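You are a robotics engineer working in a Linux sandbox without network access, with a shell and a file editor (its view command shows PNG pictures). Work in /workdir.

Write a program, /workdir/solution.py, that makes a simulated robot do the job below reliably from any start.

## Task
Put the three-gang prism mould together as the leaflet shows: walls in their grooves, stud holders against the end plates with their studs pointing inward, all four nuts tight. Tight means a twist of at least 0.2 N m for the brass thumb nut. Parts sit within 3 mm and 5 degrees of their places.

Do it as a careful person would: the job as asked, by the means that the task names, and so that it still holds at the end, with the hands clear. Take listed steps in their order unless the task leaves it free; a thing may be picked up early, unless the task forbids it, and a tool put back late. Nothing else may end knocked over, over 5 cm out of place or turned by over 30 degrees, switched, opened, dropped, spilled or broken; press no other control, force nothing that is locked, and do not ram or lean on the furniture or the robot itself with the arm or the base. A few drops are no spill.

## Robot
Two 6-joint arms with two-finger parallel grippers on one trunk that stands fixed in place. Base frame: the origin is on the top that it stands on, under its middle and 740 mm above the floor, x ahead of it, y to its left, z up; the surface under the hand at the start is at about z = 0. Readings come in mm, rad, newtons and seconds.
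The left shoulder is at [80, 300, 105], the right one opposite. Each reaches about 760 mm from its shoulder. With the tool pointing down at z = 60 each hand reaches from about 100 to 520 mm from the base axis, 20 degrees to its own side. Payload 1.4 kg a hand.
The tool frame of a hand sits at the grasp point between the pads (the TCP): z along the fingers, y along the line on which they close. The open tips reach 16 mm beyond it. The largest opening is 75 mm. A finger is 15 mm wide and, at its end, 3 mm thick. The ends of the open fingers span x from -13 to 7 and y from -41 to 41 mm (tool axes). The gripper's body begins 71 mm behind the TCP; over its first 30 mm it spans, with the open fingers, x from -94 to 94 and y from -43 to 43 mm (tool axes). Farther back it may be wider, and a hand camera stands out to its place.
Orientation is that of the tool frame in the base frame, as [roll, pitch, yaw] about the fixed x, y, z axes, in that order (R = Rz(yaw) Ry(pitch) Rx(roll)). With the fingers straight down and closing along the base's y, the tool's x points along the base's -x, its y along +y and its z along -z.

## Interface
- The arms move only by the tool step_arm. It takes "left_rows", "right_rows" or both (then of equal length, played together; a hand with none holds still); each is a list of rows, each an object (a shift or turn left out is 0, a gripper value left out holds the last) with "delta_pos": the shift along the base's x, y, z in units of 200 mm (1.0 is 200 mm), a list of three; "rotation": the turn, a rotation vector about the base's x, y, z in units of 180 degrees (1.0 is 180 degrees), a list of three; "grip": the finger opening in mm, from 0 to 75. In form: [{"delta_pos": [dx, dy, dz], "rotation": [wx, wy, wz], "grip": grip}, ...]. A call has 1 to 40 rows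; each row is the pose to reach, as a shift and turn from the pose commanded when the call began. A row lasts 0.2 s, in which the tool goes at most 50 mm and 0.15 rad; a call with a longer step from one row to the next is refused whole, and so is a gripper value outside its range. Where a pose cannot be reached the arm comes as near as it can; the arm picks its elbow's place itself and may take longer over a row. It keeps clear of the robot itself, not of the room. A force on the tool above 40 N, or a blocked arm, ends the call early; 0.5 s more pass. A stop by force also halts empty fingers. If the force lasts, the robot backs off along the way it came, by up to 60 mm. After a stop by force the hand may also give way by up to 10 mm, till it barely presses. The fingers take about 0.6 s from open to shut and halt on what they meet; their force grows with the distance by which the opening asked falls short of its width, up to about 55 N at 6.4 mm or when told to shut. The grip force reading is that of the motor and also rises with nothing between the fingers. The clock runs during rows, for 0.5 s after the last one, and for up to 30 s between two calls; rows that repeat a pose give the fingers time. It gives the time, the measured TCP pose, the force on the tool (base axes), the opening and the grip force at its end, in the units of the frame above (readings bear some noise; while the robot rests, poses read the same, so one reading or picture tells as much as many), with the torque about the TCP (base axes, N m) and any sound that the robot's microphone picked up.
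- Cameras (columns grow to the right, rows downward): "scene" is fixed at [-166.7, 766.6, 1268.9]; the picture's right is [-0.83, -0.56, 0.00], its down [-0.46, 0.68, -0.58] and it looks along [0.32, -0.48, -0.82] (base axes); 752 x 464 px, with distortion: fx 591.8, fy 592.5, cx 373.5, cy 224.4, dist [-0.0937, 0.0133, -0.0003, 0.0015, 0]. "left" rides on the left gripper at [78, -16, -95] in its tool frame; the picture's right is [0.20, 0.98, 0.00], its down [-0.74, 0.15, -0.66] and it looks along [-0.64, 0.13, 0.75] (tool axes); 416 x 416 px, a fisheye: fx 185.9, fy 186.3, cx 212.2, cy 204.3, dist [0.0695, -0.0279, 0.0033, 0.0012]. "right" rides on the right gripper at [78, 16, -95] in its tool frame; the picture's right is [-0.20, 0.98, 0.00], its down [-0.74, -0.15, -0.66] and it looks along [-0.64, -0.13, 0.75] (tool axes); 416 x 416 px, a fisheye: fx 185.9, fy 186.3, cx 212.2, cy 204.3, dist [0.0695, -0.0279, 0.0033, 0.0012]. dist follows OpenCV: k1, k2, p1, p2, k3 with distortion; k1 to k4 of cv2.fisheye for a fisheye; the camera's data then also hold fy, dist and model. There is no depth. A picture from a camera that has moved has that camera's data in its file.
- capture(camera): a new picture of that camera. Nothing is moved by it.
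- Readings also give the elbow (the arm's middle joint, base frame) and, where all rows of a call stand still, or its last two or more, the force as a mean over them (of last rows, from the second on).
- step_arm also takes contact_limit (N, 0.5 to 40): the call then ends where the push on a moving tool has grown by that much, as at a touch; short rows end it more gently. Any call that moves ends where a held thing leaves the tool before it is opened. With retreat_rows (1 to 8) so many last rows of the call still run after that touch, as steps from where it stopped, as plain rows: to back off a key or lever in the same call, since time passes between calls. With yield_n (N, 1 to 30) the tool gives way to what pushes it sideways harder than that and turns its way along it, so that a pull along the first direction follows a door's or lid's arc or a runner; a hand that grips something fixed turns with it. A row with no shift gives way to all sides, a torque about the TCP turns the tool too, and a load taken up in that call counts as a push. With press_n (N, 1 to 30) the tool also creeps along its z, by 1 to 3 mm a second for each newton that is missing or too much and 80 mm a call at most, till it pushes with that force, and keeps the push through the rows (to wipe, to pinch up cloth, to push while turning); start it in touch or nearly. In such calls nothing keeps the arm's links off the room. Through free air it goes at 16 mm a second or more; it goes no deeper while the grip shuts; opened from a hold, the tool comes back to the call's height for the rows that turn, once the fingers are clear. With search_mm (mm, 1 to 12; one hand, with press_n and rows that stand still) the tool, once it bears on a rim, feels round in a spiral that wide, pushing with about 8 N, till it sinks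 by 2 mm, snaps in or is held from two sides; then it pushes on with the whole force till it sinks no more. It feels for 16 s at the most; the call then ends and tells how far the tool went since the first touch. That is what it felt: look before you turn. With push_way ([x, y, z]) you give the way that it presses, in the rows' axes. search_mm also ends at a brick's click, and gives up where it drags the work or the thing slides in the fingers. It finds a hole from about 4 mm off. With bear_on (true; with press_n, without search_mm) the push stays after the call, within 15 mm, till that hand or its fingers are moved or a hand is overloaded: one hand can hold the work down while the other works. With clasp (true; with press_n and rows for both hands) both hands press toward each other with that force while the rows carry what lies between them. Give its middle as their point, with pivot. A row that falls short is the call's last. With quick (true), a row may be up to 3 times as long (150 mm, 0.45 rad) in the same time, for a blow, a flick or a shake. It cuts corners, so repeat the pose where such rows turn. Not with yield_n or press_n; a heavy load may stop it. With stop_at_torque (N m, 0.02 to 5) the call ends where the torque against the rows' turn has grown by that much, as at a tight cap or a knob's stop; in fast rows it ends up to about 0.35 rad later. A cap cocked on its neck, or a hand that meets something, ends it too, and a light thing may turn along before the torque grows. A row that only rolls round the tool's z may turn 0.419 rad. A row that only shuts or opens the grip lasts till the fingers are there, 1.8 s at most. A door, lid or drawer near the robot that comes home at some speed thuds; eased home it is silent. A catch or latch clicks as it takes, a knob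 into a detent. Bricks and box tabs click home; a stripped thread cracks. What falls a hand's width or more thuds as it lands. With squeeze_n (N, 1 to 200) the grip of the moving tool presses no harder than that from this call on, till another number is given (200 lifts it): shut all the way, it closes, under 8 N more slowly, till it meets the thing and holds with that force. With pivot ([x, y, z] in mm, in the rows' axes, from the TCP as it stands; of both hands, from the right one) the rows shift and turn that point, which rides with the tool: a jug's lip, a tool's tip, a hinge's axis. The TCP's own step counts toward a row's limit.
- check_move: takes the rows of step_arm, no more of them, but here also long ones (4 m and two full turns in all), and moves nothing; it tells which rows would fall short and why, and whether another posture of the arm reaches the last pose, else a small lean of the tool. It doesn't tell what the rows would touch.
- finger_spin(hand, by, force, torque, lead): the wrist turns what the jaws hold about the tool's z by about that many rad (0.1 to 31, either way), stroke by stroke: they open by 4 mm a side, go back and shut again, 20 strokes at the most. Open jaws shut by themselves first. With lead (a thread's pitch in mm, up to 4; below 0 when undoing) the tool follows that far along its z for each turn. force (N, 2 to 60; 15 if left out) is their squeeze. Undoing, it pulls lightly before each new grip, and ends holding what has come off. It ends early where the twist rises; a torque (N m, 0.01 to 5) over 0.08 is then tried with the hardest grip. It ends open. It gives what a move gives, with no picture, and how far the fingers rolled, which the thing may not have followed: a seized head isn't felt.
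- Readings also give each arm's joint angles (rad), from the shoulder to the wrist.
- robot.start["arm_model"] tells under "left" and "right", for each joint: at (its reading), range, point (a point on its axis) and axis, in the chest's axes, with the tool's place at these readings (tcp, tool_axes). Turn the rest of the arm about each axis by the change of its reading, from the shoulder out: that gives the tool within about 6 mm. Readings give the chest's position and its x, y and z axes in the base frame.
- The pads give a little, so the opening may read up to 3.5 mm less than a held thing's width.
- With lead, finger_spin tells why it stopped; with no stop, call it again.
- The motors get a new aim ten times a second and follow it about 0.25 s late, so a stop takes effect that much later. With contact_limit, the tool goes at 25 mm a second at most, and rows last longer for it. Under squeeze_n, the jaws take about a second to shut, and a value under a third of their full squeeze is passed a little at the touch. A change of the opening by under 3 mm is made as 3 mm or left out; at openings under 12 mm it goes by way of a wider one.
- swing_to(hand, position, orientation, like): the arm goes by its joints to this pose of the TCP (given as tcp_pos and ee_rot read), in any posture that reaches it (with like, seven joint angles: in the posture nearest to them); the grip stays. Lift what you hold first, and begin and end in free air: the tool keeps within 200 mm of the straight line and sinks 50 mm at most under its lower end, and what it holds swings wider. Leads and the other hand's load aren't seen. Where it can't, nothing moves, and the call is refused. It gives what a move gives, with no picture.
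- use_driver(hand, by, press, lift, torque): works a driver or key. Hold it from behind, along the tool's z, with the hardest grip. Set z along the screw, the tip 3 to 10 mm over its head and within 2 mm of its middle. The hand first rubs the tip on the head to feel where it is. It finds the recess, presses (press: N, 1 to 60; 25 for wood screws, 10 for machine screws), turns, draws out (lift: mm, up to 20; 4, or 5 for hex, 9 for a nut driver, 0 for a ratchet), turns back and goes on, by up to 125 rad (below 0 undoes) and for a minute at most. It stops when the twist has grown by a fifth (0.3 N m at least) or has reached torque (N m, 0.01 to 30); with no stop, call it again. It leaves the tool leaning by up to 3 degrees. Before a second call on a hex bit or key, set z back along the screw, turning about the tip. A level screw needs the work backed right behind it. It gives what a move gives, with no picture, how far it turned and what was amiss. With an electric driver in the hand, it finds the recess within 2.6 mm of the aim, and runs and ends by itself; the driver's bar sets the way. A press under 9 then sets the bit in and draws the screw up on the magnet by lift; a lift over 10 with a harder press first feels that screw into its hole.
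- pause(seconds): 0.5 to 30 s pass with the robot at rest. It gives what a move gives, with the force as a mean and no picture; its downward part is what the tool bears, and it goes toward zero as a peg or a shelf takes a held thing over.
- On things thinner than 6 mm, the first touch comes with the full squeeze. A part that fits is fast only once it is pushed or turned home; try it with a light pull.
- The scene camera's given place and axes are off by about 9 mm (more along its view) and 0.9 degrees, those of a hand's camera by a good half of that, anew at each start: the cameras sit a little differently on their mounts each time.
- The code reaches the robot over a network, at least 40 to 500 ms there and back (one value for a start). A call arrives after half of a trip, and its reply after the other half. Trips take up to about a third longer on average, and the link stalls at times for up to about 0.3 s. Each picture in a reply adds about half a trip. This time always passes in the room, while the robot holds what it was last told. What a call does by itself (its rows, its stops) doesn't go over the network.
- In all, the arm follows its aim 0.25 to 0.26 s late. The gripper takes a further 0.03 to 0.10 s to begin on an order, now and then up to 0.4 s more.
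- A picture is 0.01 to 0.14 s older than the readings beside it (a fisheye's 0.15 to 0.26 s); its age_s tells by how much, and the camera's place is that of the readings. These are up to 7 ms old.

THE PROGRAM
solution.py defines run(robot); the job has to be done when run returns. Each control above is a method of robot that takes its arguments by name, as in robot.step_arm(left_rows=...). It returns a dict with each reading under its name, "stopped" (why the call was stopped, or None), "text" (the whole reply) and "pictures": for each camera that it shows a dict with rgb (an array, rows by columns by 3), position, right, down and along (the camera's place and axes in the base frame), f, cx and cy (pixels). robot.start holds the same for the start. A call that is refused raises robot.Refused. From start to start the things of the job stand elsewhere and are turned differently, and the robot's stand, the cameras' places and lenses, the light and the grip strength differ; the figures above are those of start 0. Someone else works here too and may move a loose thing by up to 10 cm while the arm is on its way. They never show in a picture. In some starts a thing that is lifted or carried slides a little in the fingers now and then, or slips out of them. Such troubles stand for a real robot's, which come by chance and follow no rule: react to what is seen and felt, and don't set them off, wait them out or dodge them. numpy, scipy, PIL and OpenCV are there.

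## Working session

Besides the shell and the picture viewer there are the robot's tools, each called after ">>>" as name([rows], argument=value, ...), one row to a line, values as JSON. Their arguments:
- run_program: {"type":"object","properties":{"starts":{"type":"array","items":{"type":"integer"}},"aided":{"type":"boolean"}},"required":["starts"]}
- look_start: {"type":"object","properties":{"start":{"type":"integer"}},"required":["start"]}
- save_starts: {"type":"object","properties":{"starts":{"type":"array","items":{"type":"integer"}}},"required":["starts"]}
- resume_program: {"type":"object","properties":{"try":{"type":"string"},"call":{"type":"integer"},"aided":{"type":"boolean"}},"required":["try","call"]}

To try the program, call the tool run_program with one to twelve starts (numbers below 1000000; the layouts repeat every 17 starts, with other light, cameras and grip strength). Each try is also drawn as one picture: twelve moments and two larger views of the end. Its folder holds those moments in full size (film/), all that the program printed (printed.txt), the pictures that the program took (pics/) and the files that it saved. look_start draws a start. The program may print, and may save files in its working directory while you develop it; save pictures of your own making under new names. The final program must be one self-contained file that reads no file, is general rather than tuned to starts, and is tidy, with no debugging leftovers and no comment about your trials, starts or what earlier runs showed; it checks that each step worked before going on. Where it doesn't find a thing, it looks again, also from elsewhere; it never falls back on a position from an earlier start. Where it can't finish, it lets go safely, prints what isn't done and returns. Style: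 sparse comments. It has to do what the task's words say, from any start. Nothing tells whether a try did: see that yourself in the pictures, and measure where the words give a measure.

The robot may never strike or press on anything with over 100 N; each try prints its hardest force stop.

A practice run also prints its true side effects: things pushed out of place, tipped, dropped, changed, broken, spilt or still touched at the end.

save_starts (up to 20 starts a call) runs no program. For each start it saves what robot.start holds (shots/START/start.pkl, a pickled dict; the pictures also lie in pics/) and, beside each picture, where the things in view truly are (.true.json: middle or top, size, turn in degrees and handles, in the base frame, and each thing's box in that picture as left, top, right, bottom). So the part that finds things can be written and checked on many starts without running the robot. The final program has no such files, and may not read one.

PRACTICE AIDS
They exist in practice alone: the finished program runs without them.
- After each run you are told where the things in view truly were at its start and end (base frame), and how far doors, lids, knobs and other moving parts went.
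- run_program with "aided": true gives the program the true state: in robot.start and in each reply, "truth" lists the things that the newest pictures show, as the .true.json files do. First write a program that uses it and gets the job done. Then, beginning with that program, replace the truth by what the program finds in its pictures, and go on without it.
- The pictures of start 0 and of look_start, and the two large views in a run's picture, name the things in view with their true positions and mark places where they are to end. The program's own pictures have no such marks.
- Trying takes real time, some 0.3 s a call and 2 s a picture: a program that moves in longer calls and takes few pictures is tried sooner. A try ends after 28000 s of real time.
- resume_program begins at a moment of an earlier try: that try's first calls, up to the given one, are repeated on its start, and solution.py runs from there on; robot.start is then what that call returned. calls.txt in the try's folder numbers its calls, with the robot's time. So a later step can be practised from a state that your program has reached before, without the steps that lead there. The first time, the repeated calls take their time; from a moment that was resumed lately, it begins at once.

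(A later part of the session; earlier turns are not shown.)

```bash
cd /workdir; wc -l src/*.py; cat src/g_handle.py
```

```text
   169 src/a_geometry.py
   179 src/b_shapes.py
   308 src/c_view.py
   149 src/cc_hunt.py
   220 src/d_arm.py
   145 src/e_plan.py
   228 src/f_bench.py
   330 src/fa_survey.py
   421 src/g_handle.py
   413 src/h_job.py
  2562 total


# ---------------------------------------------------------------- taking hold and letting go

def height_over(kind, pose, tool):
    """How far the tool must rise for its fingertips to be well over the part."""
    tips = apply(tool, [(x, 0, z) for x, _, z in FINGER_OUTLINE])[:, 2].min()
    return apply(pose, corners_of(kind))[:, 2].max() - tips + 11


def gripped(kind, held):
    """The pose near this one in which the part lies square between the pads."""
    middle, R = apply(held, middle_of(kind)), held[:3, :3]
    face = R[:, np.argmax(np.abs(R[1]))]
    face = unit(Y - R[:, 2] * R[1, 2]) if kind == "nut" else face * np.sign(face[1])
    return frame(middle * (1, 0, 1), rot(np.cross(face, Y)) @ R) @ frame(-middle_of(kind))


class Handler(Survey):
    def reach(self, arm, T, speed=80.0, tries=3, within=0.8):
        """Brings the tool straight to a nearby pose, making up for friction."""
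        goal = arm.posture(T)
        lever = np.linalg.norm(arm.chain.jacobian(goal)[:3], axis=0) + 90
        for _ in range(tries):
            miss = goal - arm.q
            way, drag = np.sign(miss), arm.drag(goal)
            off = np.abs(miss) * lever > within / 2
            if np.abs(miss * lever).max() < within:
                break
            if np.abs(miss * lever).max() > 12:
                path = arm.solve(np.array([blend(arm.pose(), T, t) for t in (0.25, 0.5, 0.75, 1)]))[0]
                arm.glide(arm.aim_for(path) + 0.9 * drag * way * off, speed, rest=1)
            else:
                lag = (arm.aim - arm.aim_for(arm.q)) * way
                arm.play([arm.aim + off * (miss + way * np.where(lag > 0.6 * drag, 0, 0.9 * drag - lag))] * 2)
        log("  reach", gap(arm.pose(), T) / (1, 1, 1, DEG, DEG, DEG))  # dbg

    def lift(self, arm, rise, speed=80.0):
        self.reach(arm, arm.pose(self.raised(arm, arm.q, arm.pose()[2, 3] + rise)), speed, tries=1)

    def sunk(self, part):
        """Whether a loose part lies between the walls of the mould, which hide it from a hand that is over it."""
        middle = apply(inv(self.base.pose) @ part.pose, middle_of(part.kind))
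        loose = part.kind in ("holder", "nut") and part.seat is None and all(part is not arm.part for arm in self.arms)
        return loose and bool((np.abs(middle) < (STUD_X, GROOVES[-1], PLATE + HEIGHT)).all())

    def sight(self, arm, part, view, last, spread):
        """A resting part's pose as this arm sees it."""
        if self.sunk(part):
            on_plate = inv(self.base.pose) @ part.pose
            return self.sight_mould(arm, view, last @ inv(on_plate)) @ on_plate
        for widen in (1, 3):
            fit = Fit([view], [(part.shape, last)], widen * spread, apply(last, middle_of(part.kind)), self.scenery(part), seek=4)
            show("sight " + part.kind, view, fit)  # dbg
            log("sight", part.kind, fit.nudge[:3], fit.nudge[3:] / DEG, fit.support, fit.seen)  # dbg
            if fit.support > 0.6 and fit.seen > 15:
                return fit.moved(last)
        self.lose(part)
        raise Trouble("the %s is not where it was" % KINDS[part.kind].name)

    def take_hold(self, arm, part, grasp, width, spare=8):
        """Closes the fingers on a part and gives its pose in the tool's frame, unless a close look at it calls for another plan."""
        planned, least, sunk = part.pose, width + spare, self.sunk(part)
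        over = Z * (height_over(part.kind, planned, planned @ grasp) + 20 * sunk)
        room = lambda: room_for(hand_balls(arm.name, least), (part.pose @ grasp)[None], self.obstacles(part), False)[0]
        arm.grip(min(least + 2 * np.clip(room() - 3, 0, 8), 75))
        self.travel(arm, arm.hover(shifted(planned @ grasp, over), 12))
        view = self.look(arm)
        if not sunk and not self.review(view, apply(planned, middle_of(part.kind)), part):
            return None
        if room() < 0.5 or arm.solve(part.pose @ grasp)[1] < 0.02:
            return None
        if arm.opening > least + 3 + 2 * max(room() - 3, 0):
            arm.grip(least + 2 * max(room() - 3, 0))
        lean = np.r_[0, 0, 0, part.pose[:3, 0] * 3 * DEG * (part.kind == "holder")]
        seen = self.sight(arm, part, view, part.pose, joined(prior((3, 3, 3.5), (0.6, 0.6, 2)), lean[:, None]))
        self.reach(arm, shifted(seen @ grasp, over), tries=1)
        seen = self.sight(arm, part, self.look(arm), seen, prior(2, (0.4, 0.4, 1)))
        for _ in range(2):
            self.reach(arm, seen @ grasp, within=1.5)
            seen = self.sight(arm, part, self.look(arm), seen, prior(1.8, (0.4, 0.4, 0.8)))
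            log("before closing", gap(arm.pose(), seen @ grasp)[:3])  # dbg
            short = np.linalg.norm(gap(arm.pose(), seen @ grasp)[:3])
            if short < 3:
                break
        if short > 12:
            arm.keep_out.append((np.array([[(-12, -40, -12), (12, 40, 12)]], float), seen @ grasp))
            raise Trouble("the %s hand does not get to the %s" % (arm.name, KINDS[part.kind].name))
        held = inv(arm.pose()) @ seen
        arm.grip(0)
        log("closed", arm.width, arm.reply[arm.name + "_grasp_force"])  # dbg
        if not -3 < arm.width - width < 1.5 + (spare - 8) / 4:
            arm.grip(max(arm.width, width) + 8)
            self.lose(part)
            raise Trouble("the fingers missed the %s" % KINDS[part.kind].name)
        part.handled = True
        return held

    def pick(self, arm, part, grasp, width):
        held = self.take_hold(arm, part, grasp, width)
        if held is not None:
            rise = 48 if self.sunk(part) else 25
            arm.take(part, gripped(part.kind, held))
            self.lift(arm, rise, 50)
            self.sight_held(arm, self.look(arm))

    def tow(self, arm, part, tool, spare, grasp, goal):
        """Grips a part from this pose of the tool, which may swing it round, and drags it over the table to the goal."""
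        width = KINDS[part.kind].widths[0]
        if self.take_hold(arm, part, inv(part.pose) @ tool, width, spare) is not None:
            start, end = arm.pose(), shifted(goal @ grasp, 3 * Z)
            part.pose = goal
            arm.follow([blend(start, end, t) for t in np.linspace(0, 1, 20)], 50)
            self.reach(arm, goal @ grasp, tries=2)
            log("TOWED", gap(arm.pose(), goal @ grasp) / (1, 1, 1, DEG, DEG, DEG), arm.force, arm.width)  # dbg
            arm.grip(width + 14)
            self.lift(arm, height_over(part.kind, goal, arm.pose()) + 5)

    def sight_held(self, arm, view):
        """Finds how the part lies in the fingers, in which it may have slid."""
        part, tool = arm.part, arm.pose()
        if arm.width < 3:
            raise Trouble("the %s has left the fingers" % KINDS[part.kind].name)
        R, start = np.kron(np.eye(2), tool[:3, :3]), tool @ arm.taken
        others = [(p.shape, p.pose) for p in self.mould() if p is not self.base]
        fit = Fit([view], [(part.shape, start)], R @ prior((2, 1, 2), (0.6, 1, 0.6)), tool[:3, 3], others)
        if fit.support < 0.75:
            wide = Fit([view], [(part.shape, start)], R @ prior((6, 1, 6), (0.6, 7, 0.6)), tool[:3, 3], others, seek=6)
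            log("held wide", (R.T @ wide.nudge) / (1, 1, 1, DEG, DEG, DEG), wide.support, wide.merit, fit.merit)  # dbg
            if wide.merit > fit.merit + 0.1 and wide.support > 0.6:
                fit = wide
                arm.take(part, inv(tool) @ wide.moved(start))
        log("held", (R.T @ fit.nudge) / (1, 1, 1, DEG, DEG, DEG), fit.support, fit.seen, "at", arm.held[:3, 3])  # dbg
        show("held " + part.kind, view, fit)  # dbg
        if fit.support > 0.45:
            arm.held = inv(tool) @ fit.moved(start)
        part.pose = tool @ arm.held
        return fit.support > 0.45

    def sight_mould(self, arm, view, last=None, slack=1.0, without=None, proof=0.8):
        """The base plate's pose as this arm sees it; the mould is noted anew if it has been moved."""
        tool, start = arm.pose(), self.base.pose if last is None else last
        mould = [p for p in self.mould() if p is not without]
        others = self.scenery(*mould)

        def fitted(base, spread, seek):
            fit = Fit([view], [(p.shape, base @ inv(self.base.pose) @ p.pose) for p in mould], spread, tool[:3, 3], others, seek=seek)
            log("mould", fit.nudge[:3], fit.nudge[3:] / DEG, fit.support, fit.seen)  # dbg
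            show("mould", view, fit)  # dbg
            return fit.support * (fit.seen > 30), fit.moved(base)

        moved = lambda T: np.linalg.norm(gap(self.base.pose, T)[:2]) > 11 or abs(gap(self.base.pose, T)[5]) > 3.5 * DEG
        loose = lambda base: joined(2 * ARM_SLACK, about(prior((8, 8, 0), (0, 0, 3)), base[:3, 3], tool[:3, 3]))
        support, seen = fitted(start, slack * ARM_SLACK, 3)
        if support < 0.6:
            support, seen = max((support, seen), fitted(start, loose(start), 8), key=lambda entry: entry[0])
        if support < 0.5 or support < proof + 0.2 and moved(seen):
            near = view.open - blot(view, view.open.copy(), start[None, :3, 3], 110)
            for _, T in Hunt(view, "base", lambda _: 0, self.rng).run(view.open if not near.any() else near, count=5000)[:4]:
                T = T @ frame(turn=Z * np.pi * (T[:3, 0] @ start[:3, 0] < 0))
                support, seen = max((support, seen), fitted(T, loose(T), 5), key=lambda entry: entry[0])
        if support < (proof if moved(seen) else 0.5):
            raise Trouble("the mould is not to be made out")
        if moved(seen):
            log("MOULD MOVED", gap(self.base.pose, seen))  # dbg
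            self.base.pose = flat_pose(seen[0, 3], seen[1, 3], 0, yaw_of(seen))
            for part in self.mould()[1:]:
                part.pose = self.base.pose @ part.seat
        return seen

    def offset(self, arm, seat, base=None, slack=1.0):
        """The base plate as the arm sees it, and how far the held part is from a seat on it."""
        view = self.look(arm)
        if not self.sight_held(arm, view) and base is None:
            raise Trouble("the %s is not to be made out in the fingers" % KINDS[arm.part.kind].name)
        if base is None:
            arm.take(arm.part, arm.held)
        base = self.sight_mould(arm, view, base, slack)
        d = gap(seat, inv(base) @ arm.pose() @ arm.held)
        log("OFFSET", d[:3], d[3:] / DEG, arm.force)  # dbg
        return base, d

    def come_over(self, arm, seat, start):
        """Carries the held part to a pose over its seat, and gives the base plate as the arm sees it there."""
        for _ in range(3):
            self.travel(arm, arm.hover(shifted(self.base.pose @ start @ inv(arm.held), -6 * Z), 6), 150)
            base, d = self.offset(arm, start)
            if np.linalg.norm(d[:2]) < 12 and np.abs(d[3:]).max() < 4 * DEG:
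                break
        tool = seat[None] @ inv(arm.held)
        if arm.solve(base @ tool)[1][0] < 0 or room_for(hand_balls(arm.name, arm.width), self.base.pose @ tool, self.obstacles(arm.part))[0] < -1.5:
            raise Blocked("the %s cannot be set in as it is held" % KINDS[arm.part.kind].name)
        return base

    def line_up(self, arm, seat, height):
        """Brings the held part just over the mouth of its seat, each time from the same side of every joint's friction."""
        base = self.come_over(arm, seat, shifted(seat, Z * (height + 18)))
        J = arm.chain.jacobian(arm.q)
        side = np.array([1, np.sign(J[2, 1]), np.sign(J[2, 2]), -np.sign(J[2, 2]) * np.sign(J[3:, 2] @ J[3:, 3]),
                         -np.sign(J[:2, 0] @ J[:2, 4]), -np.sign(J[5, 0] * J[5, 5])])
        lag = -side * arm.drag(arm.q)
        for attempt in range(5):
            goal = arm.posture(base @ shifted(seat, Z * (height + (3.5 if attempt else 10))) @ inv(arm.held))
            stroke = side * (2 * arm.drag(goal) + 0.013)
            arm.play([arm.aim_for(goal) + lag + stroke * t for t in (1, 1, 0.6, 0.3, 0.1, 0, 0)])
            base, d = self.offset(arm, seat, base, 0.5)
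            if d[2] > height + 1.5 or not attempt:
                lag = np.clip(arm.aim - arm.aim_for(arm.q), -0.08, 0.08)
            if np.linalg.norm(d[:2]) + 80 * abs(d[5]) * (arm.part.kind != "nut") < 1.2 and d[2] < height + 7 and np.abs(d[3:5]).max() < 0.012:
                break
        return base, d

    def dip(self, arm, seat):
        """Dips the held holder edgewise into its bay and turns it square, which centres it between the walls."""
        stage = lambda angle, z: seat @ frame((0, 9 * abs(angle), z), Z * angle)
        angles = np.array([55, -55, 45, -45, 35, -35]) * DEG
        tools = np.array([self.base.pose @ stage(angle, 30) for angle in angles]) @ inv(arm.held)
        costs = hold_costs(arm, tools, self.obstacles(arm.part), 30, arm.width) - 5 * np.abs(angles)
        if costs.min() == np.inf:
            raise Blocked("there is no room to turn a stud holder over its bay")
        angle = angles[np.argmin(costs)]
        base = self.come_over(arm, seat, stage(angle, HEIGHT + 18))
        for _ in range(3):
            self.reach(arm, base @ stage(angle, HEIGHT + 5) @ inv(arm.held), tries=2)
            base, d = self.offset(arm, stage(angle, HEIGHT + 5), base, 0.5)
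            if np.linalg.norm(d[:2]) < 2.5:
                break
        self.reach(arm, base @ stage(angle, HEIGHT - 11) @ inv(arm.held), 40, tries=2)
        arm.follow([base @ stage(a, HEIGHT - 11) @ inv(arm.held) for a in np.linspace(angle, 0, 8)], 100)
        log("DIP", angle / DEG, gap(seat, inv(base) @ arm.pose() @ arm.held) / (1, 1, 1, DEG, DEG, DEG), arm.force)  # dbg
        return base, np.r_[0, 0, HEIGHT - 11, 0, 0, 0]

    def wiggle(self, arm, radius=4.5, turns=3, grow=1.0):
        """Presses the held part lightly on what is under it while it goes round in a ring that grows or shrinks, and yaws to and fro."""
        t = np.r_[np.zeros(3), np.linspace(0, 1, 11 * turns), 1]
        size = np.where(t % 1 > 0, 0.75 + grow * (t - 0.5) / 2, 0)
        phase = 2 * np.pi * turns * t
        d = size[:, None] * np.c_[radius * np.cos(phase), radius * np.sin(phase), np.zeros((len(t), 3)), 0.016 * np.sin(1.4 * phase)]
        arm.press([arm.chain.inverse(nudged(arm.chain.forward(arm.aim), row))[0] for row in d], 1.5)

    def insert(self, arm, seat):
        """Lowers the held part all the way into a seat; gives the base plate as the arm sees it, and the part's offset."""
        K, holder = KINDS[arm.part.kind], arm.part.kind == "holder"
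        for attempt in range(4):
            base, d = self.dip(arm, seat) if holder else self.line_up(arm, seat, K.depth)
            for push in range(4):
                self.wiggle(arm, grow=-1.5 if holder else 1)
                before, (base, d) = min(d[2], K.depth), self.offset(arm, seat, base)
                log("RESULT", arm.part.kind, attempt, push, d[:3], d[3:] / DEG)  # dbg
                stalled, lean = d[2] > before - 2, np.abs(d[3:5]).max() / (2 if holder else 1)
                astray = np.linalg.norm(d[:2]) > (12 if holder else 4.5)
                if d[2] < (5.5 if stalled else 2.5) and lean < 2.5 * DEG and not astray:
                    return base, d
                if stalled or astray or lean > 3.5 * DEG:
                    break
                self.reach(arm, base @ shifted(seat, Z * (d[2] + 2)) @ inv(arm.held), tries=1)
            self.lift(arm, K.depth + 18 - d[2], 50)
        raise Trouble("the %s does not go in" % K.name)

    def let_go(self, arm, pose, seat=None, spare=10, clear=5):
        part, rise = arm.part, height_over(arm.part.kind, arm.pose() @ arm.held, arm.pose())
        part.pose, part.seat = pose, seat
        arm.take(None, None)
        arm.grip(arm.width + spare)
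        self.lift(arm, rise + clear)

    def set_down(self, arm, pose):
        """Stands the held part at a place, unless a look shows that this is not free."""
        part = arm.part
        self.travel(arm, arm.hover(shifted(pose, 15 * Z) @ inv(arm.held), 7), 150)
        view = self.look(arm)
        self.sight_held(arm, view)
        if not self.review(view, pose[:3, 3]) or room_for(part_balls(part.kind, 0), shifted(pose, Z)[None], self.obstacles(part), False)[0] < 0.5:
            raise Blocked("the place for the %s is not free" % KINDS[part.kind].name)
        self.reach(arm, shifted(pose, 6 * Z) @ inv(arm.held), tries=2)
        arm.press([arm.aim] * 9, 3)
        T = arm.pose() @ arm.held
        log("set down", gap(pose, T) / (1, 1, 1, DEG, DEG, DEG))  # dbg
        self.let_go(arm, nudged(pose, gap(pose, T) * (1, 1, 0, 0, 0, 1)))

    # ------------------------------------------------------------ choosing arms and grasps

    def hold_table(self, part, pose, lift, spare, strain=5):
        """The twins of a pose of the part, and for each arm, twin and grasp what it costs to hold the part so."""
        K, poses = KINDS[part.kind], twins(part.kind, pose)
        return poses, np.array([hold_costs(arm, poses[:, None] @ K.grasps, self.obstacles(part), lift, K.widths + spare, strain) for arm in self.arms])

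    def holds(self, part, pose, lift, spare):
        """For each arm and grasp, the least cost of holding the part at this pose, varied after setbacks, and the twin that goes with it."""
        poses, costs = self.hold_table(part, pose, lift, spare)
        whim = self.setbacks * (self.rng.random() + self.rng.random((2, 1)) + self.rng.random(costs[:, 0].shape))
        return costs.min(1) + KINDS[part.kind].costs / 2 + whim, poses[costs.argmin(1)]

    def strokes(self, nut, pose):
        """For each arm and grasp, the longest clockwise turn of a nut at this pose, and the twin at which it starts."""
        for strain in (2.5, 0):
            poses, costs = self.hold_table(nut, pose, 20, 20, strain)
            free, spans = (costs < 1.2) & KINDS["nut"].seating, np.zeros(costs.shape)
            run = free
            for step in range(1, 19):
                run = run & np.roll(free, step, 1)
                spans += run * 10 * DEG
            if spans.max() > 1.3:
                break
        return spans.max(1), poses[(spans - 0.01 * np.minimum(costs, 9)).argmax(1)]

    def seat_holds(self, part, seat):
        K = KINDS[part.kind]
        if part.kind == "nut":
            spans, poses = self.strokes(part, self.base.pose @ seat)
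            return np.where(spans > 1, 3 / np.maximum(spans, 1), np.inf) + K.costs, poses
        costs, poses = self.holds(part, self.base.pose @ seat, K.depth + 14, 5)
        return np.where(K.seating, costs + 2 * K.costs, np.inf), poses

    def spots(self, part, rest):
        """Poses in which a part can be put down on the table or on the bare base plate."""
        poses = [flat_pose(x, y, 0, yaw * DEG) for x in range(110, 520, 30) for y in range(-480, 481, 30) for yaw in range(0, 360, 20)]
        if part.kind == "end":
            poses += [self.base.pose @ flat_pose(x, 0, PLATE, yaw * DEG) for x in (-30, 0, 30) for yaw in (70, 90, 110, 250, 270, 290)]
        poses, feet = np.array(poses), apply(rest, part_balls(part.kind, 0)[:, :3])
        feet = np.c_[feet, np.zeros(len(feet))][feet[:, 2] < 1][::3]
        poses = poses[self.on_bench(apply(poses, feet[:, :3]), 50).all(1)]
        room = np.concatenate([room_for(feet, chunk, self.obstacles(part, self.base), False) for chunk in np.array_split(poses, 20)])
        off_plate = room_for(feet, poses, [(self.base.shape.boxes, self.base.pose)], False)
        return poses[(room > 20) & ((off_plate > 20) | (poses[:, 2, 3] > 0))] @ rest

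    def best_spot(self, part, rest, *legs):
        """Where to put a part down so that it costs least to hold it in one way, as (cost, arm, grasp, opening), of each leg."""
        def costs(poses, obstacles):
            return [np.array([cost + hold_costs(arm, poses @ grasp, obstacles, 45, opening) for cost, arm, grasp, opening in leg]) for leg in legs]

        spots = self.spots(part, rest)
        reach = sum(c.min(0) for c in costs(spots, None))
        order = np.argsort(reach)[:np.isfinite(reach).sum()]
        for chosen in (order[:400:5], order[1::len(order) // 300 + 1]) if len(order) > 1 else ():
            tables = costs(spots[chosen], self.obstacles(part))
            total = sum(c.min(0) for c in tables) + self.setbacks * self.rng.random(len(chosen))
            best = np.argmin(total)
            if np.isfinite(total[best]):
                return total[best], spots[chosen[best]], np.argmin(tables[0][:, best])
        return np.inf, None, 0

    def relay(self, part, here, starts, rest, onward):
        """The best move of a part to a place from which it can be taken on in one of the onward ways."""
        K = KINDS[part.kind]
        here = np.where(room_for(hand_balls("left", 30), rest @ K.grasps, []) > 1.2, here, np.inf)
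        ways = [(a, g) for a in (0, 1) for g in np.argsort(here[a])[:6] if np.isfinite(here[a, g])]
        if not ways or not onward:
            return (np.inf,)
        cost, spot, first = self.best_spot(part, rest, [(here[a, g], self.arms[a], K.grasps[g], K.widths[g] + 8) for a, g in ways], onward)
        return cost + 4, part, starts[ways[first]], *ways[first], spot, False

    def plan(self, kind, seat):
        """The next move towards filling a seat: the part, the arm, the grasp's number, where it goes, and whether that is the seat."""
        K, parts = KINDS[kind], [p for p in self.parts if p.kind == kind and p.seat is None]
        if not parts:
            return None
        there, goals = self.seat_holds(max(parts, key=self.sunk), seat)
        heres = [(part, *self.holds(part, part.pose, 45, 8)) for part in parts]
        heres = sorted([(part, here - 20 * self.sunk(part), starts) for part, here, starts in heres], key=lambda entry: entry[1].min())
        options = []
        for part, here, starts in heres:
            a, g = np.unravel_index(np.argmin(here + there), here.shape)
            options.append((here[a, g] + there[a, g], part, starts[a, g], a, g, goals[a, g], True))
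        onward = [(there[a, g], self.arms[a], K.grasps[g], K.widths[g] + 8) for a in (0, 1) for g in np.argsort(there[a])[:6] if there[a, g] < np.inf]
        for part, here, starts in heres[:3]:
            if min(option[0] for option in options) > here.min() + there.min() + 4:
                options.append(self.relay(part, here, starts, np.eye(4), onward))
        for rest in LYING.get(kind, ()) if min(option[0] for option in options) == np.inf else ():
            righting = np.flatnonzero(self.rests_with(kind, np.eye(4)) & self.rests_with(kind, rest))
            onward = [(K.costs[g] / 4, arm, K.grasps[g], K.widths[g] + 8) for arm in self.arms for g in righting[np.argsort(K.costs[righting])[:10]]]
            options += [self.relay(part, here, starts, rest, onward) for part, here, starts in heres[:2] if abs(part.pose[2] - rest[2]).max() > 0.3]
        best = min(options, key=lambda option: option[0])
        if best[0] == np.inf:
            return None
        cost, part, part.pose, a, g, goal, final = best
        log("PLAN", kind, cost, self.arms[a].name, part.pose[:3, 3], K.grasps[g][:3, 2], goal[:3, 3], final, np.array([o[0] for o in options]))  # dbg
        return part, self.arms[a], g, goal, final

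    def tow_goal(self, arm, part, start, grasp):
        """The best pose for picking a part up to which it can be dragged straight, once the fingers have swung it to the start."""
        K, tool, obstacles = KINDS[part.kind], start @ grasp, self.obstacles(part)
        body = part_balls(part.kind, 0)
        body = body[body[:, 2] == 0] + (0, 0, 5, 0)
        room = room_for(body, np.array([blend(part.pose, start, t) for t in np.linspace(0, 1, 8)]), obstacles, False)
        need = min(room[0] - 1, 6)
        moves = np.c_[self.rng.uniform(-260, 260, (2500, 2)), np.zeros((2500, 3)), self.rng.normal(0, 0.5, 2500)]
        risks = np.linalg.norm(moves[:, :2], axis=1) / 150 + np.abs(moves[:, 5]) + (0 if room.min() > need else np.inf)
        risks += hold_costs(arm, np.array([nudged(tool, move) for move in moves]), None, 35, 0, 0)
        for t in np.linspace(1, 0.05, 20):
            alive, last = np.flatnonzero(risks < np.inf), t == 1
            if not len(alive):
                return None
            tools = np.array([nudged(tool, t * move) for move in moves[alive]])
            room = room_for(body, tools @ inv(grasp), obstacles, False)
            free = (room > (14 if last else need)) & self.on_bench(apply(tools @ inv(grasp), body[:, :3]), 20 * last).all(1)
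            risks[alive] += np.where(free, 2 / np.maximum(room, 1), np.inf)
            risks[alive[free]] += hold_costs(arm, tools[free], obstacles, 35 * last, K.widths[0] + 8 + 6 * last, 0)
        goals, risks = np.array([nudged(tool, move) for move in moves])[risks < np.inf] @ inv(grasp), risks[risks < np.inf]
        plain = inv(start) @ twins(part.kind, start)[:, None] @ K.grasps[::3]
        costs = np.min([hold_costs(other, goals[:, None, None] @ plain, None, 45, 0) + K.costs[::3] / 2 for other in self.arms], (0, 2, 3))
        options = [(self.holds(part, goals[i], 45, 8)[0].min() + risks[i], i) for i in np.argsort(costs + risks)[:8]]
        cost, best = min(options, default=(np.inf, 0))
        log("tow goals", len(goals), np.isfinite(costs).sum(), cost, np.sort(risks)[:3])  # dbg
        return goals[best] if cost < np.inf else None

    def plan_tow(self, kind):
        """A way to drag one of the parts that cannot be picked up where they lie."""
        options = []
        for part in [p for p in self.parts if p.kind == kind and kind in TOWS and p.seat is None and p.pose[2, 3] < 1 and p.pose[2, 2] > 0.99]:
            for arm, skew in product(self.arms, range(-30, 31, 10)):
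                (holds, costs), spare = TOWS[kind], 9 + abs(skew)
                starts = np.array([turned(part.pose, tool[:3, 3], Z * skew * DEG) for tool in part.pose @ holds])
                costs = costs / 8 + abs(skew) / 8 + hold_costs(arm, starts @ holds, self.obstacles(), 35, KINDS[kind].widths[0] + spare)
                costs += self.setbacks * self.rng.random(len(costs))
                options += [(costs[g], arm, part, starts[g], holds[g], spare) for g in np.argsort(costs)[:3] if costs[g] < np.inf]
        for cost, arm, part, start, grasp, spare in sorted(options, key=lambda option: option[0])[:12]:
            goal = self.tow_goal(arm, part, start, grasp)
            log("PLAN TOW", kind, cost, arm.name, part.pose[:3, 3], grasp[:3, 3], grasp[:3, 2], spare, goal if goal is None else (goal[:2, 3], yaw_of(goal) / DEG, yaw_of(part.pose) / DEG))  # dbg
            if goal is not None:
                return arm, part, start @ grasp, spare, grasp, goal
```

```bash
cd /workdir; cat src/h_job.py
```

```text
# ---------------------------------------------------------------- the job

# Torques at the hand (N m); both leave a margin over the nuts' 0.2 N m for the friction of the joints.
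TIGHT, FIRM = 0.45, 0.35
# A holder as it is first let go in its bay, in the frame of its seat.
LOOSE_HOLDER = frame((0, 13.5, 0))


class Stuck(Exception):
    """The job cannot go on."""


class Job(Handler):
    def place(self, arm, goal, grasp):
        """Puts the held part into its seat, given in the base plate's frame."""
        part = arm.part
        if part.kind == "nut":
            self.start_thread(arm, goal)
            return
        base, d = self.insert(arm, goal)
        if part.kind == "holder":
            self.draw_home(arm, part, grasp, self.stand(arm, goal, base, d))
        else:
            self.let_go(arm, self.base.pose @ goal, goal)
            self.inspect(arm, part, base)

    def inspect(self, arm, part, base):
        """Checks by a look that a part that has been let go lies in its seat."""
        view = self.look(arm)
        base = self.sight_mould(arm, view, base, without=part)
        T, others = base @ part.seat, [(p.shape, base @ inv(self.base.pose) @ p.pose) for p in self.mould() if p is not part]
        fit = Fit([view], [(part.shape, T)], prior(1, 0.5), apply(T, middle_of(part.kind)), others)
        show("inspect", view, fit)  # dbg
        log("INSPECT", part.kind, fit.nudge[:3], fit.nudge[3:] / DEG, fit.support, fit.seen)  # dbg
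        if fit.seen > 20 and fit.support < 0.55 or np.linalg.norm(fit.nudge[:3]) > 5:
            self.lose(part)
            raise Trouble("the %s does not lie in its seat" % KINDS[part.kind].name)

    def audit(self):
        """Looks down on the mould: whether it has been moved, how things lie that fell into it, and which holders have left their places."""
        holders = [part for part in self.mould() if part.kind == "holder" and part.fast]
        marks = [(x, y, 40) for x in (-92, -50, 50, 92) for y in (-72, -30, 30, 72)]
        for attempt in range(5):
            arms = sorted(self.arms, key=lambda arm: np.linalg.norm(self.base.pose[:3, 3] - arm.chain.point[0]) + 100 * arm.parked)
            arm = next((arm for arm in arms if arm.part), arms[attempt % 2])
            view = self.overlook(arm, apply(self.base.pose, marks), (230, 330) if attempt % 3 else (160, 220))
            if not view:
                continue
            try:
                seen = self.sight_mould(arm, view, proof=0.6)
            except Trouble:
                continue
            view.pose = self.base.pose @ inv(seen) @ view.pose
            for part in [part for part in self.parts if self.sunk(part)]:
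                self.review(view, apply(part.pose, middle_of(part.kind)), part)
            for holder in holders[:]:
                astray = self.astray(view, holder)
                if astray is not None:
                    holder.fast = not astray
                    holders.remove(holder)
            if not holders or arm.part or attempt > 2:
                return
        raise Trouble("the mould is not to be made out from above")

    # ------------------------------------------------------------ stud holders

    def astray(self, view, holder):
        """Whether a view from over the mould shows a holder fallen over or off its end plate; None if it does not tell."""
        T, others = self.base.pose @ holder.seat, self.scenery(holder)
        back = apply(T @ ON_STUD, [(x, y, z) for x in (-12, -6, 0, 6, 12) for y, z in ((2, 39.5), (-2, 39.5), (-4.5, 36), (-4.5, 32))])
        beyond = back + 60 * unit(back - view.pose[:3, 3])
        back = back[~hidden(beyond, view, [(BARE_HOLDER, T @ frame((0, 3, 0)))]) & view.shows(view.pixels(back), view.open)]
        fallen = share(view, "brass", back, others, None) if len(back) > 5 else None
        if fallen is None:
            return None
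        fit = Fit([view], [(holder.shape, T)], np.kron(np.eye(2), T[:3, :3]) @ prior((0.5, 3, 0.3), (0, 0, 1)), T[:3, 3], others, seek=4)
        show("holder", view, fit)  # dbg
        log("AUDIT", holder.seat[:2, 3], fallen, len(back), fit.nudge[:3] @ T[:3, :3], fit.support, fit.seen)  # dbg
        return fallen > 0.4 or fit.support > 0.6 and fit.nudge[:3] @ T[:3, 1] > 2.2

    def stand(self, arm, goal, base, d):
        """Lets go of a holder in its bay, far enough from the end plate for the finger between them to touch neither."""
        for _ in range(2):
            if abs(d[0]) < 2.5:
                break
            self.reach(arm, base @ shifted(goal, Z * (d[2] + 1)) @ inv(arm.held), tries=2)
            base, d = self.offset(arm, goal, base, 0.5)
        log("STAND", d[:3], d[3:] / DEG, d[:3] @ goal[:3, 1])  # dbg
        self.let_go(arm, self.base.pose @ goal, goal @ inv(LOOSE_HOLDER), 10 + np.clip(d[:3] @ goal[:3, 1], -3, 2), 20)
        return base

    def backing(self, holder):
        """The width of a holder with its end plate, or of the clamp bar that lies over both."""
        return 30 if self.occupant("bar", seats("bar")[int(holder.seat[0, 3] < 0)]) else 22

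    def pinch(self, arm, holder, aims, openings):
        """Grips a holder with its end plate, slowly, as a jolt would topple its neighbours, and notes whether they met."""
        width = self.backing(holder)
        arm.play(aims, width + np.array(openings), squeeze_n=200)
        arm.grip(width + np.array([6, 3, 0, -3, -6]))
        log("PINCH", arm.width, arm.force)  # dbg
        show("pinched", self.look(arm))  # dbg
        if -2 < arm.width - width < 0.8:
            holder.pose, holder.fast = self.base.pose @ holder.seat, True
        arm.grip(max(arm.width, width) + 14)
        self.lift(arm, 42)

    def draw_home(self, arm, holder, grasp, base):
        """Draws a holder that stands in its bay against the end plate."""
        tool = holder.seat @ frame((0, 3 - self.backing(holder) / 2, -2.5)) @ grasp
        self.reach(arm, shifted(base @ tool, 42 * Z), tries=1)
        arm.grip(68)
        base = self.sight_mould(arm, self.look(arm), base)
        self.reach(arm, base @ tool, within=1.5)
        self.pinch(arm, holder, [arm.aim] * 6, (30, 24, 18, 15, 12, 9))

    def set_up(self, holder):
        """Raises a holder that may have fallen over, with a finger that follows the arc of its upper edge, and draws it home."""
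        width, (sweeps, costs) = self.backing(holder), bay_grasps(19)
        start, middle = [holder.seat @ frame((0, y, 0)) @ sweeps for y in (37 - width, 3 - width / 2)]
        costs = costs + [hold_costs(arm, self.base.pose @ [start, middle], self.obstacles(holder), 52, 75).sum(0) for arm in self.arms]
        a, g = np.unravel_index(np.argmin(costs + self.setbacks * self.rng.random(costs.shape)), costs.shape)
        log("SET UP", holder.seat[:2, 3], costs.min(1))  # dbg
        if costs[a, g] == np.inf or self.setbacks > 3:
            self.lose(holder)
            raise Trouble("a stud holder cannot be set against its end plate")
        arm, start, middle = self.arms[a], start[g], middle[g]
        arm.grip(75)
        self.travel(arm, arm.hover(shifted(self.base.pose @ start, 54 * Z), 6))
        base = self.sight_mould(arm, self.look(arm), without=holder)
        self.reach(arm, shifted(base @ start, 36 * Z), tries=2)
        base = self.sight_mould(arm, self.look(arm), base, without=holder)
        self.reach(arm, base @ start, 50)
        self.reach(arm, shifted(base @ middle, 2 * Z), 25, tries=2)
        openings = np.arange(72 - width, 8, -3)
        path = np.array([arm.posture(shifted(base @ middle, Z * rise)) for rise in np.sqrt(39 ** 2 - (openings / 2) ** 2) - 28])
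        self.pinch(arm, holder, arm.aim_for(path) + 0.9 * arm.drag(path) * np.sign(path[-1] - path[0]), openings)
        if not holder.fast:
            raise Trouble("a stud holder does not sit against its end plate")

    # ------------------------------------------------------------ nuts

    def arc(self, arm, nut, tool, axis, span):
        """Commands that screw the tool clockwise about an upright axis, as far as there is room, and the lead that friction asks for."""
        turns = np.linspace(0, span, int(span / 0.36) + 2)
        tools = np.array([shifted(turned(tool, axis, -Z * turn), -Z * turn / (2 * np.pi)) for turn in turns])
        path, room = arm.solve(tools)
        free = (room > 0.06) & (room_for(hand_balls(arm.name, 26), tools, self.obstacles(nut, *self.mould())) > 0)
        path = path[:max(2, np.argmin(np.r_[free[1:], False]) + 1)]
        return path, 0.8 * FRICTION * np.sign(np.gradient(path, axis=0))

    def start_thread(self, arm, seat):
        """Sets the held nut on its stud and turns it until a light pull shows that the thread has caught."""
        nut, depth = arm.part, KINDS["nut"].depth
        for attempt in range(4):
            base, d = self.line_up(arm, seat, depth)
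            self.wiggle(arm, 2.5, 2)
            base, d = self.offset(arm, seat, base)
            log("RESULT nut", attempt, d[:3], d[3:] / DEG)  # dbg
            if np.linalg.norm(d[:2]) < 3 and d[2] < depth + 1 + attempt and np.abs(d[3:5]).max() < 5 * DEG:
                path, lead = self.arc(arm, nut, shifted(arm.pose(), -1.3 * Z), apply(arm.pose() @ arm.held, middle_of("nut")), 3.1)
                arm.play(np.vstack([path + lead, path[-1]]), quick=True)
                low, rest = arm.pose()[2, 3], arm.aim
                up = arm.solve(shifted(arm.pose(), 6 * Z))[0]
                arm.play([up + FRICTION * np.sign(up - arm.q)] * 2)
                log("PULL", arm.pose()[2, 3] - low, arm.force, len(path))  # dbg
                if arm.pose()[2, 3] - low < 3:
                    arm.play([rest] * 2)
                    self.let_go(arm, self.base.pose @ seat, seat, 16)
                    return
            self.lift(arm, 18, 50)
        raise Trouble("a thumb nut does not catch its thread")

    def nut_height(self, arm, nut, base):
        """The base plate as the arm sees it, and how far a nut on its stud is over the clamp bar."""
        view = self.look(arm)
        base = self.sight_mould(arm, view, base, without=nut)
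        T = shifted(base @ nut.seat, 3 * Z)
        fit = Fit([view], [(nut.shape, T)], prior((0.3, 0.3, 3), 0), T[:3, 3], seek=4)
        show("nut", view, fit)  # dbg
        log("nut height", fit.nudge[:3] + (0, 0, 3), fit.support, fit.seen)  # dbg
        if fit.support < 0.45:
            self.lose(nut)
            raise Trouble("a thumb nut is not on its stud")
        return base, fit.nudge[2] + 3

    def twist(self, arm, axis):
        """The torque (N m) that the hand meets about an upright axis."""
        return arm.reply[arm.name + "_torque"][2] + np.cross(arm.pose()[:3, 3] - axis, arm.force)[2] / 1000

    def snug(self, arm, axis):
        """Turns a nut in small steps with a hard grip; True if it takes the wanted torque."""
        arm.grip(0)
        tool, aim, angle, twists = arm.pose(), arm.aim - arm.q, 0.0, [0.0]
        while angle < 0.5 and twists[-1] < TIGHT:
            angle += 0.04 + 0.06 * ramp(twists[-1], 0.35, 0.1)
            arm.play([arm.solve(turned(tool, axis, -Z * angle))[0] + aim] * 2)
            twists.append(self.twist(arm, axis))
        log("SNUG", angle, np.array(twists), gap(tool, arm.pose())[5], arm.force, arm.width, arm.reply[arm.name + "_grasp_force"])  # dbg
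        return max(twists) > FIRM and sorted(twists)[-2] > 0.7 * FIRM

    def tighten(self, nut, down=False):
        """Runs a nut down stroke by stroke, unless it is down, and makes it tight."""
        K = KINDS["nut"]
        spans, starts = self.strokes(nut, nut.pose)
        a, g = np.unravel_index(np.argmax(spans - K.costs + self.setbacks * self.rng.random(spans.shape) * (spans > 1)), spans.shape)
        arm, span, tool = self.arms[a], spans[a, g], inv(self.base.pose) @ starts[a, g] @ K.grasps[g]
        log("TIGHTEN", arm.name, span, K.grasps[g][:3, 2])  # dbg
        if span < 0.5:
            raise Trouble("a thumb nut is out of reach")
        arm.grip(44, 20)
        self.travel(arm, arm.hover(shifted(self.base.pose @ tool, 28 * Z), 8))
        base, height = self.nut_height(arm, nut, None)
        for stroke in range(int(60 / span) + 4):
            if stroke % 5 == 0 or down:
                self.reach(arm, shifted(base @ tool, Z * max(height, 0)), tries=2)
                base, height = self.nut_height(arm, nut, base)
            axis, start = (base @ nut.seat)[:3, 3], shifted(base @ tool, Z * max(height, 0))
            if down and height < 2.5:
                self.reach(arm, start, tries=2)
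                nut.fast = self.snug(arm, axis)
                arm.grip(44, 20)
                if nut.fast:
                    self.lift(arm, 36)
                    return
                self.reach(arm, start, 200, tries=1)
            path, lead = self.arc(arm, nut, start, axis, span)
            arm.play(arm.aim, 0)
            if not 22 < arm.width < 27:
                raise Trouble("the fingers missed a thumb nut")
            down = not arm.play(np.vstack([(path + lead)[1:], (path + lead)[-1]]), quick=True, stop_at_torque=0.15)
            log("STROKE", stroke, down, height, self.twist(arm, axis), arm.force, arm.width, len(path))  # dbg
            done = np.argmin(np.abs(path - arm.q).sum(1))
            arm.play(np.vstack([arm.aim, arm.aim, (path - lead)[done::-1]]), 44, quick=True)
            height -= span / (2 * np.pi) * done / (len(path) - 1)
        raise Trouble("a thumb nut does not get tight")

    # ------------------------------------------------------------ the order of work, and what is done about troubles

    def occupant(self, kind, seat):
        return next((p for p in self.parts if p.kind == kind and p.seat is not None and
                     np.linalg.norm(apply(p.seat, middle_of(kind)) - apply(seat, middle_of(kind))) < 5), None)

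    def filled(self, kind, seat):
        part = self.occupant(kind, seat)
        return part is not None and (part.fast or kind not in ("holder", "nut"))

    def carry(self, part, arm, g, goal, final):
        K = KINDS[part.kind]
        goal = inv(self.base.pose) @ goal if final else goal
        self.pick(arm, part, K.grasps[g], K.widths[g])
        if arm.part and final:
            self.place(arm, goal, K.grasps[g])
        elif arm.part:
            self.set_down(arm, goal)

    def advance(self, kind, seat, down=False):
        """Makes one move towards filling a seat."""
        part = self.occupant(kind, seat)
        if part:
            return self.tighten(part, down) if kind == "nut" else self.set_up(part)
        seat = seat @ LOOSE_HOLDER if kind == "holder" else seat
        for attempt in range(3):
            if attempt:
                self.parts, self.ghosts = [p for p in self.parts if p.kind not in KINDS or p.seat is not None], []
                self.survey([])
            if any(self.sunk(p) for p in self.parts if p.kind == kind):
                self.audit()
            move = self.plan(kind, seat)
            tow = not move and self.plan_tow(kind)
            if move or tow:
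                break
        else:
            raise Stuck("there is no %s in sight that can be brought to its place" % KINDS[kind].name)
        if tow:
            self.tow(*tow)
        else:
            self.carry(*move)
        if self.hints:
            self.search()

    def rise(self, arm):
        """Lifts a hand out of wherever it is, and leaves behind a part that is held fast there."""
        if arm.part and arm.width < 3:
            arm.part.pose = arm.pose() @ arm.held
            self.lose(arm.part)
            arm.take(None, None)
        if not arm.part and arm.opening < arm.width - 3:
            arm.grip(arm.width + 10)
        if arm.part:
            part, start = arm.part, arm.pose()
            T = inv(self.base.pose) @ start @ arm.held
            seat = min(seats(part.kind), key=lambda seat: np.linalg.norm((seat - T)[:3, 3]))
            if part.kind == "nut" and np.linalg.norm((seat - T)[:2, 3]) < 8 and T[2, 3] < STUD_TOP + 3:
                self.let_go(arm, self.base.pose @ seat, seat, 16)
            else:
                self.lift(arm, 15, 30)
                if arm.pose()[2, 3] < start[2, 3] + 4:
                    self.reach(arm, start, tries=1)
                    self.let_go(arm, start @ arm.held)
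                    self.lose(part)
        low = apply(arm.pose(), self.balls(arm)[:, :3])[:, 2].min()
        self.lift(arm, max((85 if self.floor(arm.pose()[None, :2, 3])[0] >= PLATE else 55) - low, 5), 50)

    def put_away(self, arm):
        """Stands down what a hand holds."""
        rest = ON_BACK if arm.part.kind == "holder" and abs(arm.held[2, 1]) > 0.85 else np.eye(4)
        grasp = inv(arm.held)
        under = max(2 - room_for(hand_balls(arm.name, arm.width + 10), (rest @ grasp)[None], [])[0], 0)
        spot = self.best_spot(arm.part, rest, [(0, arm, shifted(grasp, under * rest[2, :3]), arm.width + 10)])[1]
        if spot is None:
            raise Trouble("there is no place to put the %s down" % KINDS[arm.part.kind].name)
        self.set_down(arm, spot)

    def clear_hands(self):
        """Gets both hands clear and empty, with a look at the mould if one of them was near it."""
        for arm in [arm for arm in self.arms if not arm.parked]:
            near = np.linalg.norm((arm.pose() - self.base.pose)[:2, 3]) < 200
            self.rise(arm)
            if near and self.upset:
                self.upset = False
                self.audit()
            if arm.part:
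                self.put_away(arm)

    def persist(self, step, done, tries):
        """Repeats a step until it is done, getting clear after each trouble."""
        trouble, self.setbacks = Trouble("a step does not come to an end"), 0
        for _ in range(tries):
            if done():
                return
            try:
                if self.upset and self.top:
                    self.clear_hands()
                    if self.hints:
                        self.search()
                self.upset = False
                step()
            except Trouble as caught:
                trouble, self.upset, self.setbacks = caught, True, self.setbacks + 1
                log("TROUBLE", caught)  # dbg
            checkpoint(self) if self.top else 0  # dbg
        if not done():
            raise Stuck(trouble)

    def prepare(self):
        self.fold_up()
        self.get_bearings()
        self.survey(self.views[:])

    def fill(self, kind):
        for seat in seats(kind):
            self.persist(lambda: self.advance(kind, seat), lambda: self.filled(kind, seat), 12)

    def check_holders(self):
        """Looks the holders over and sets them right, until all are seen in their places."""
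        for _ in range(4):
            looks = []
            self.persist(lambda: looks.append(self.audit()), lambda: looks, 3)
            if all(self.filled("holder", seat) for seat in seats("holder")):
                return
            self.fill("holder")

    def assemble(self):
        for kind in KINDS:
            self.fill(kind)
            if kind in ("holder", "bar"):
                self.check_holders()
        # Drawing down one end of a bar may ease the nut at its other end.
        for seat in seats("nut")[::2]:
            self.occupant("nut", seat).fast = False
            self.persist(lambda: self.advance("nut", seat, True), lambda: self.filled("nut", seat), 6)
        self.check_holders()

    def withdraw(self):
        """Leaves both hands empty and clear of the work."""
        for _ in range(3):
            try:
                if self.top:
                    self.clear_hands()
                for arm in sorted(self.arms, key=lambda arm: arm.parked):
                    self.park(arm)
                return
            except Trouble:
                continue
        for arm in self.arms:
            if arm.part:
                for _ in range(2):
                    arm.press([arm.aim] * 30, 3)
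                self.let_go(arm, arm.pose() @ arm.held)

    def work(self):
        try:
            self.persist(self.prepare, lambda: self.top and not self.unseen, 3)
            self.assemble()
        except Stuck as reason:
            print("The mould is not finished: %s." % reason)
            for kind in KINDS:
                count = sum(not self.filled(kind, seat) for seat in seats(kind))
                if count:
                    print("Not in place%s: %d x %s" % (" and tight" * (kind == "nut"), count, KINDS[kind].name))
        else:
            print("The mould is put together and its four nuts are tight.")
        try:
            self.withdraw()
        except Trouble as trouble:
            print("The hands are not clear: %s." % trouble)


def run(robot):
    Job(robot).work()
```

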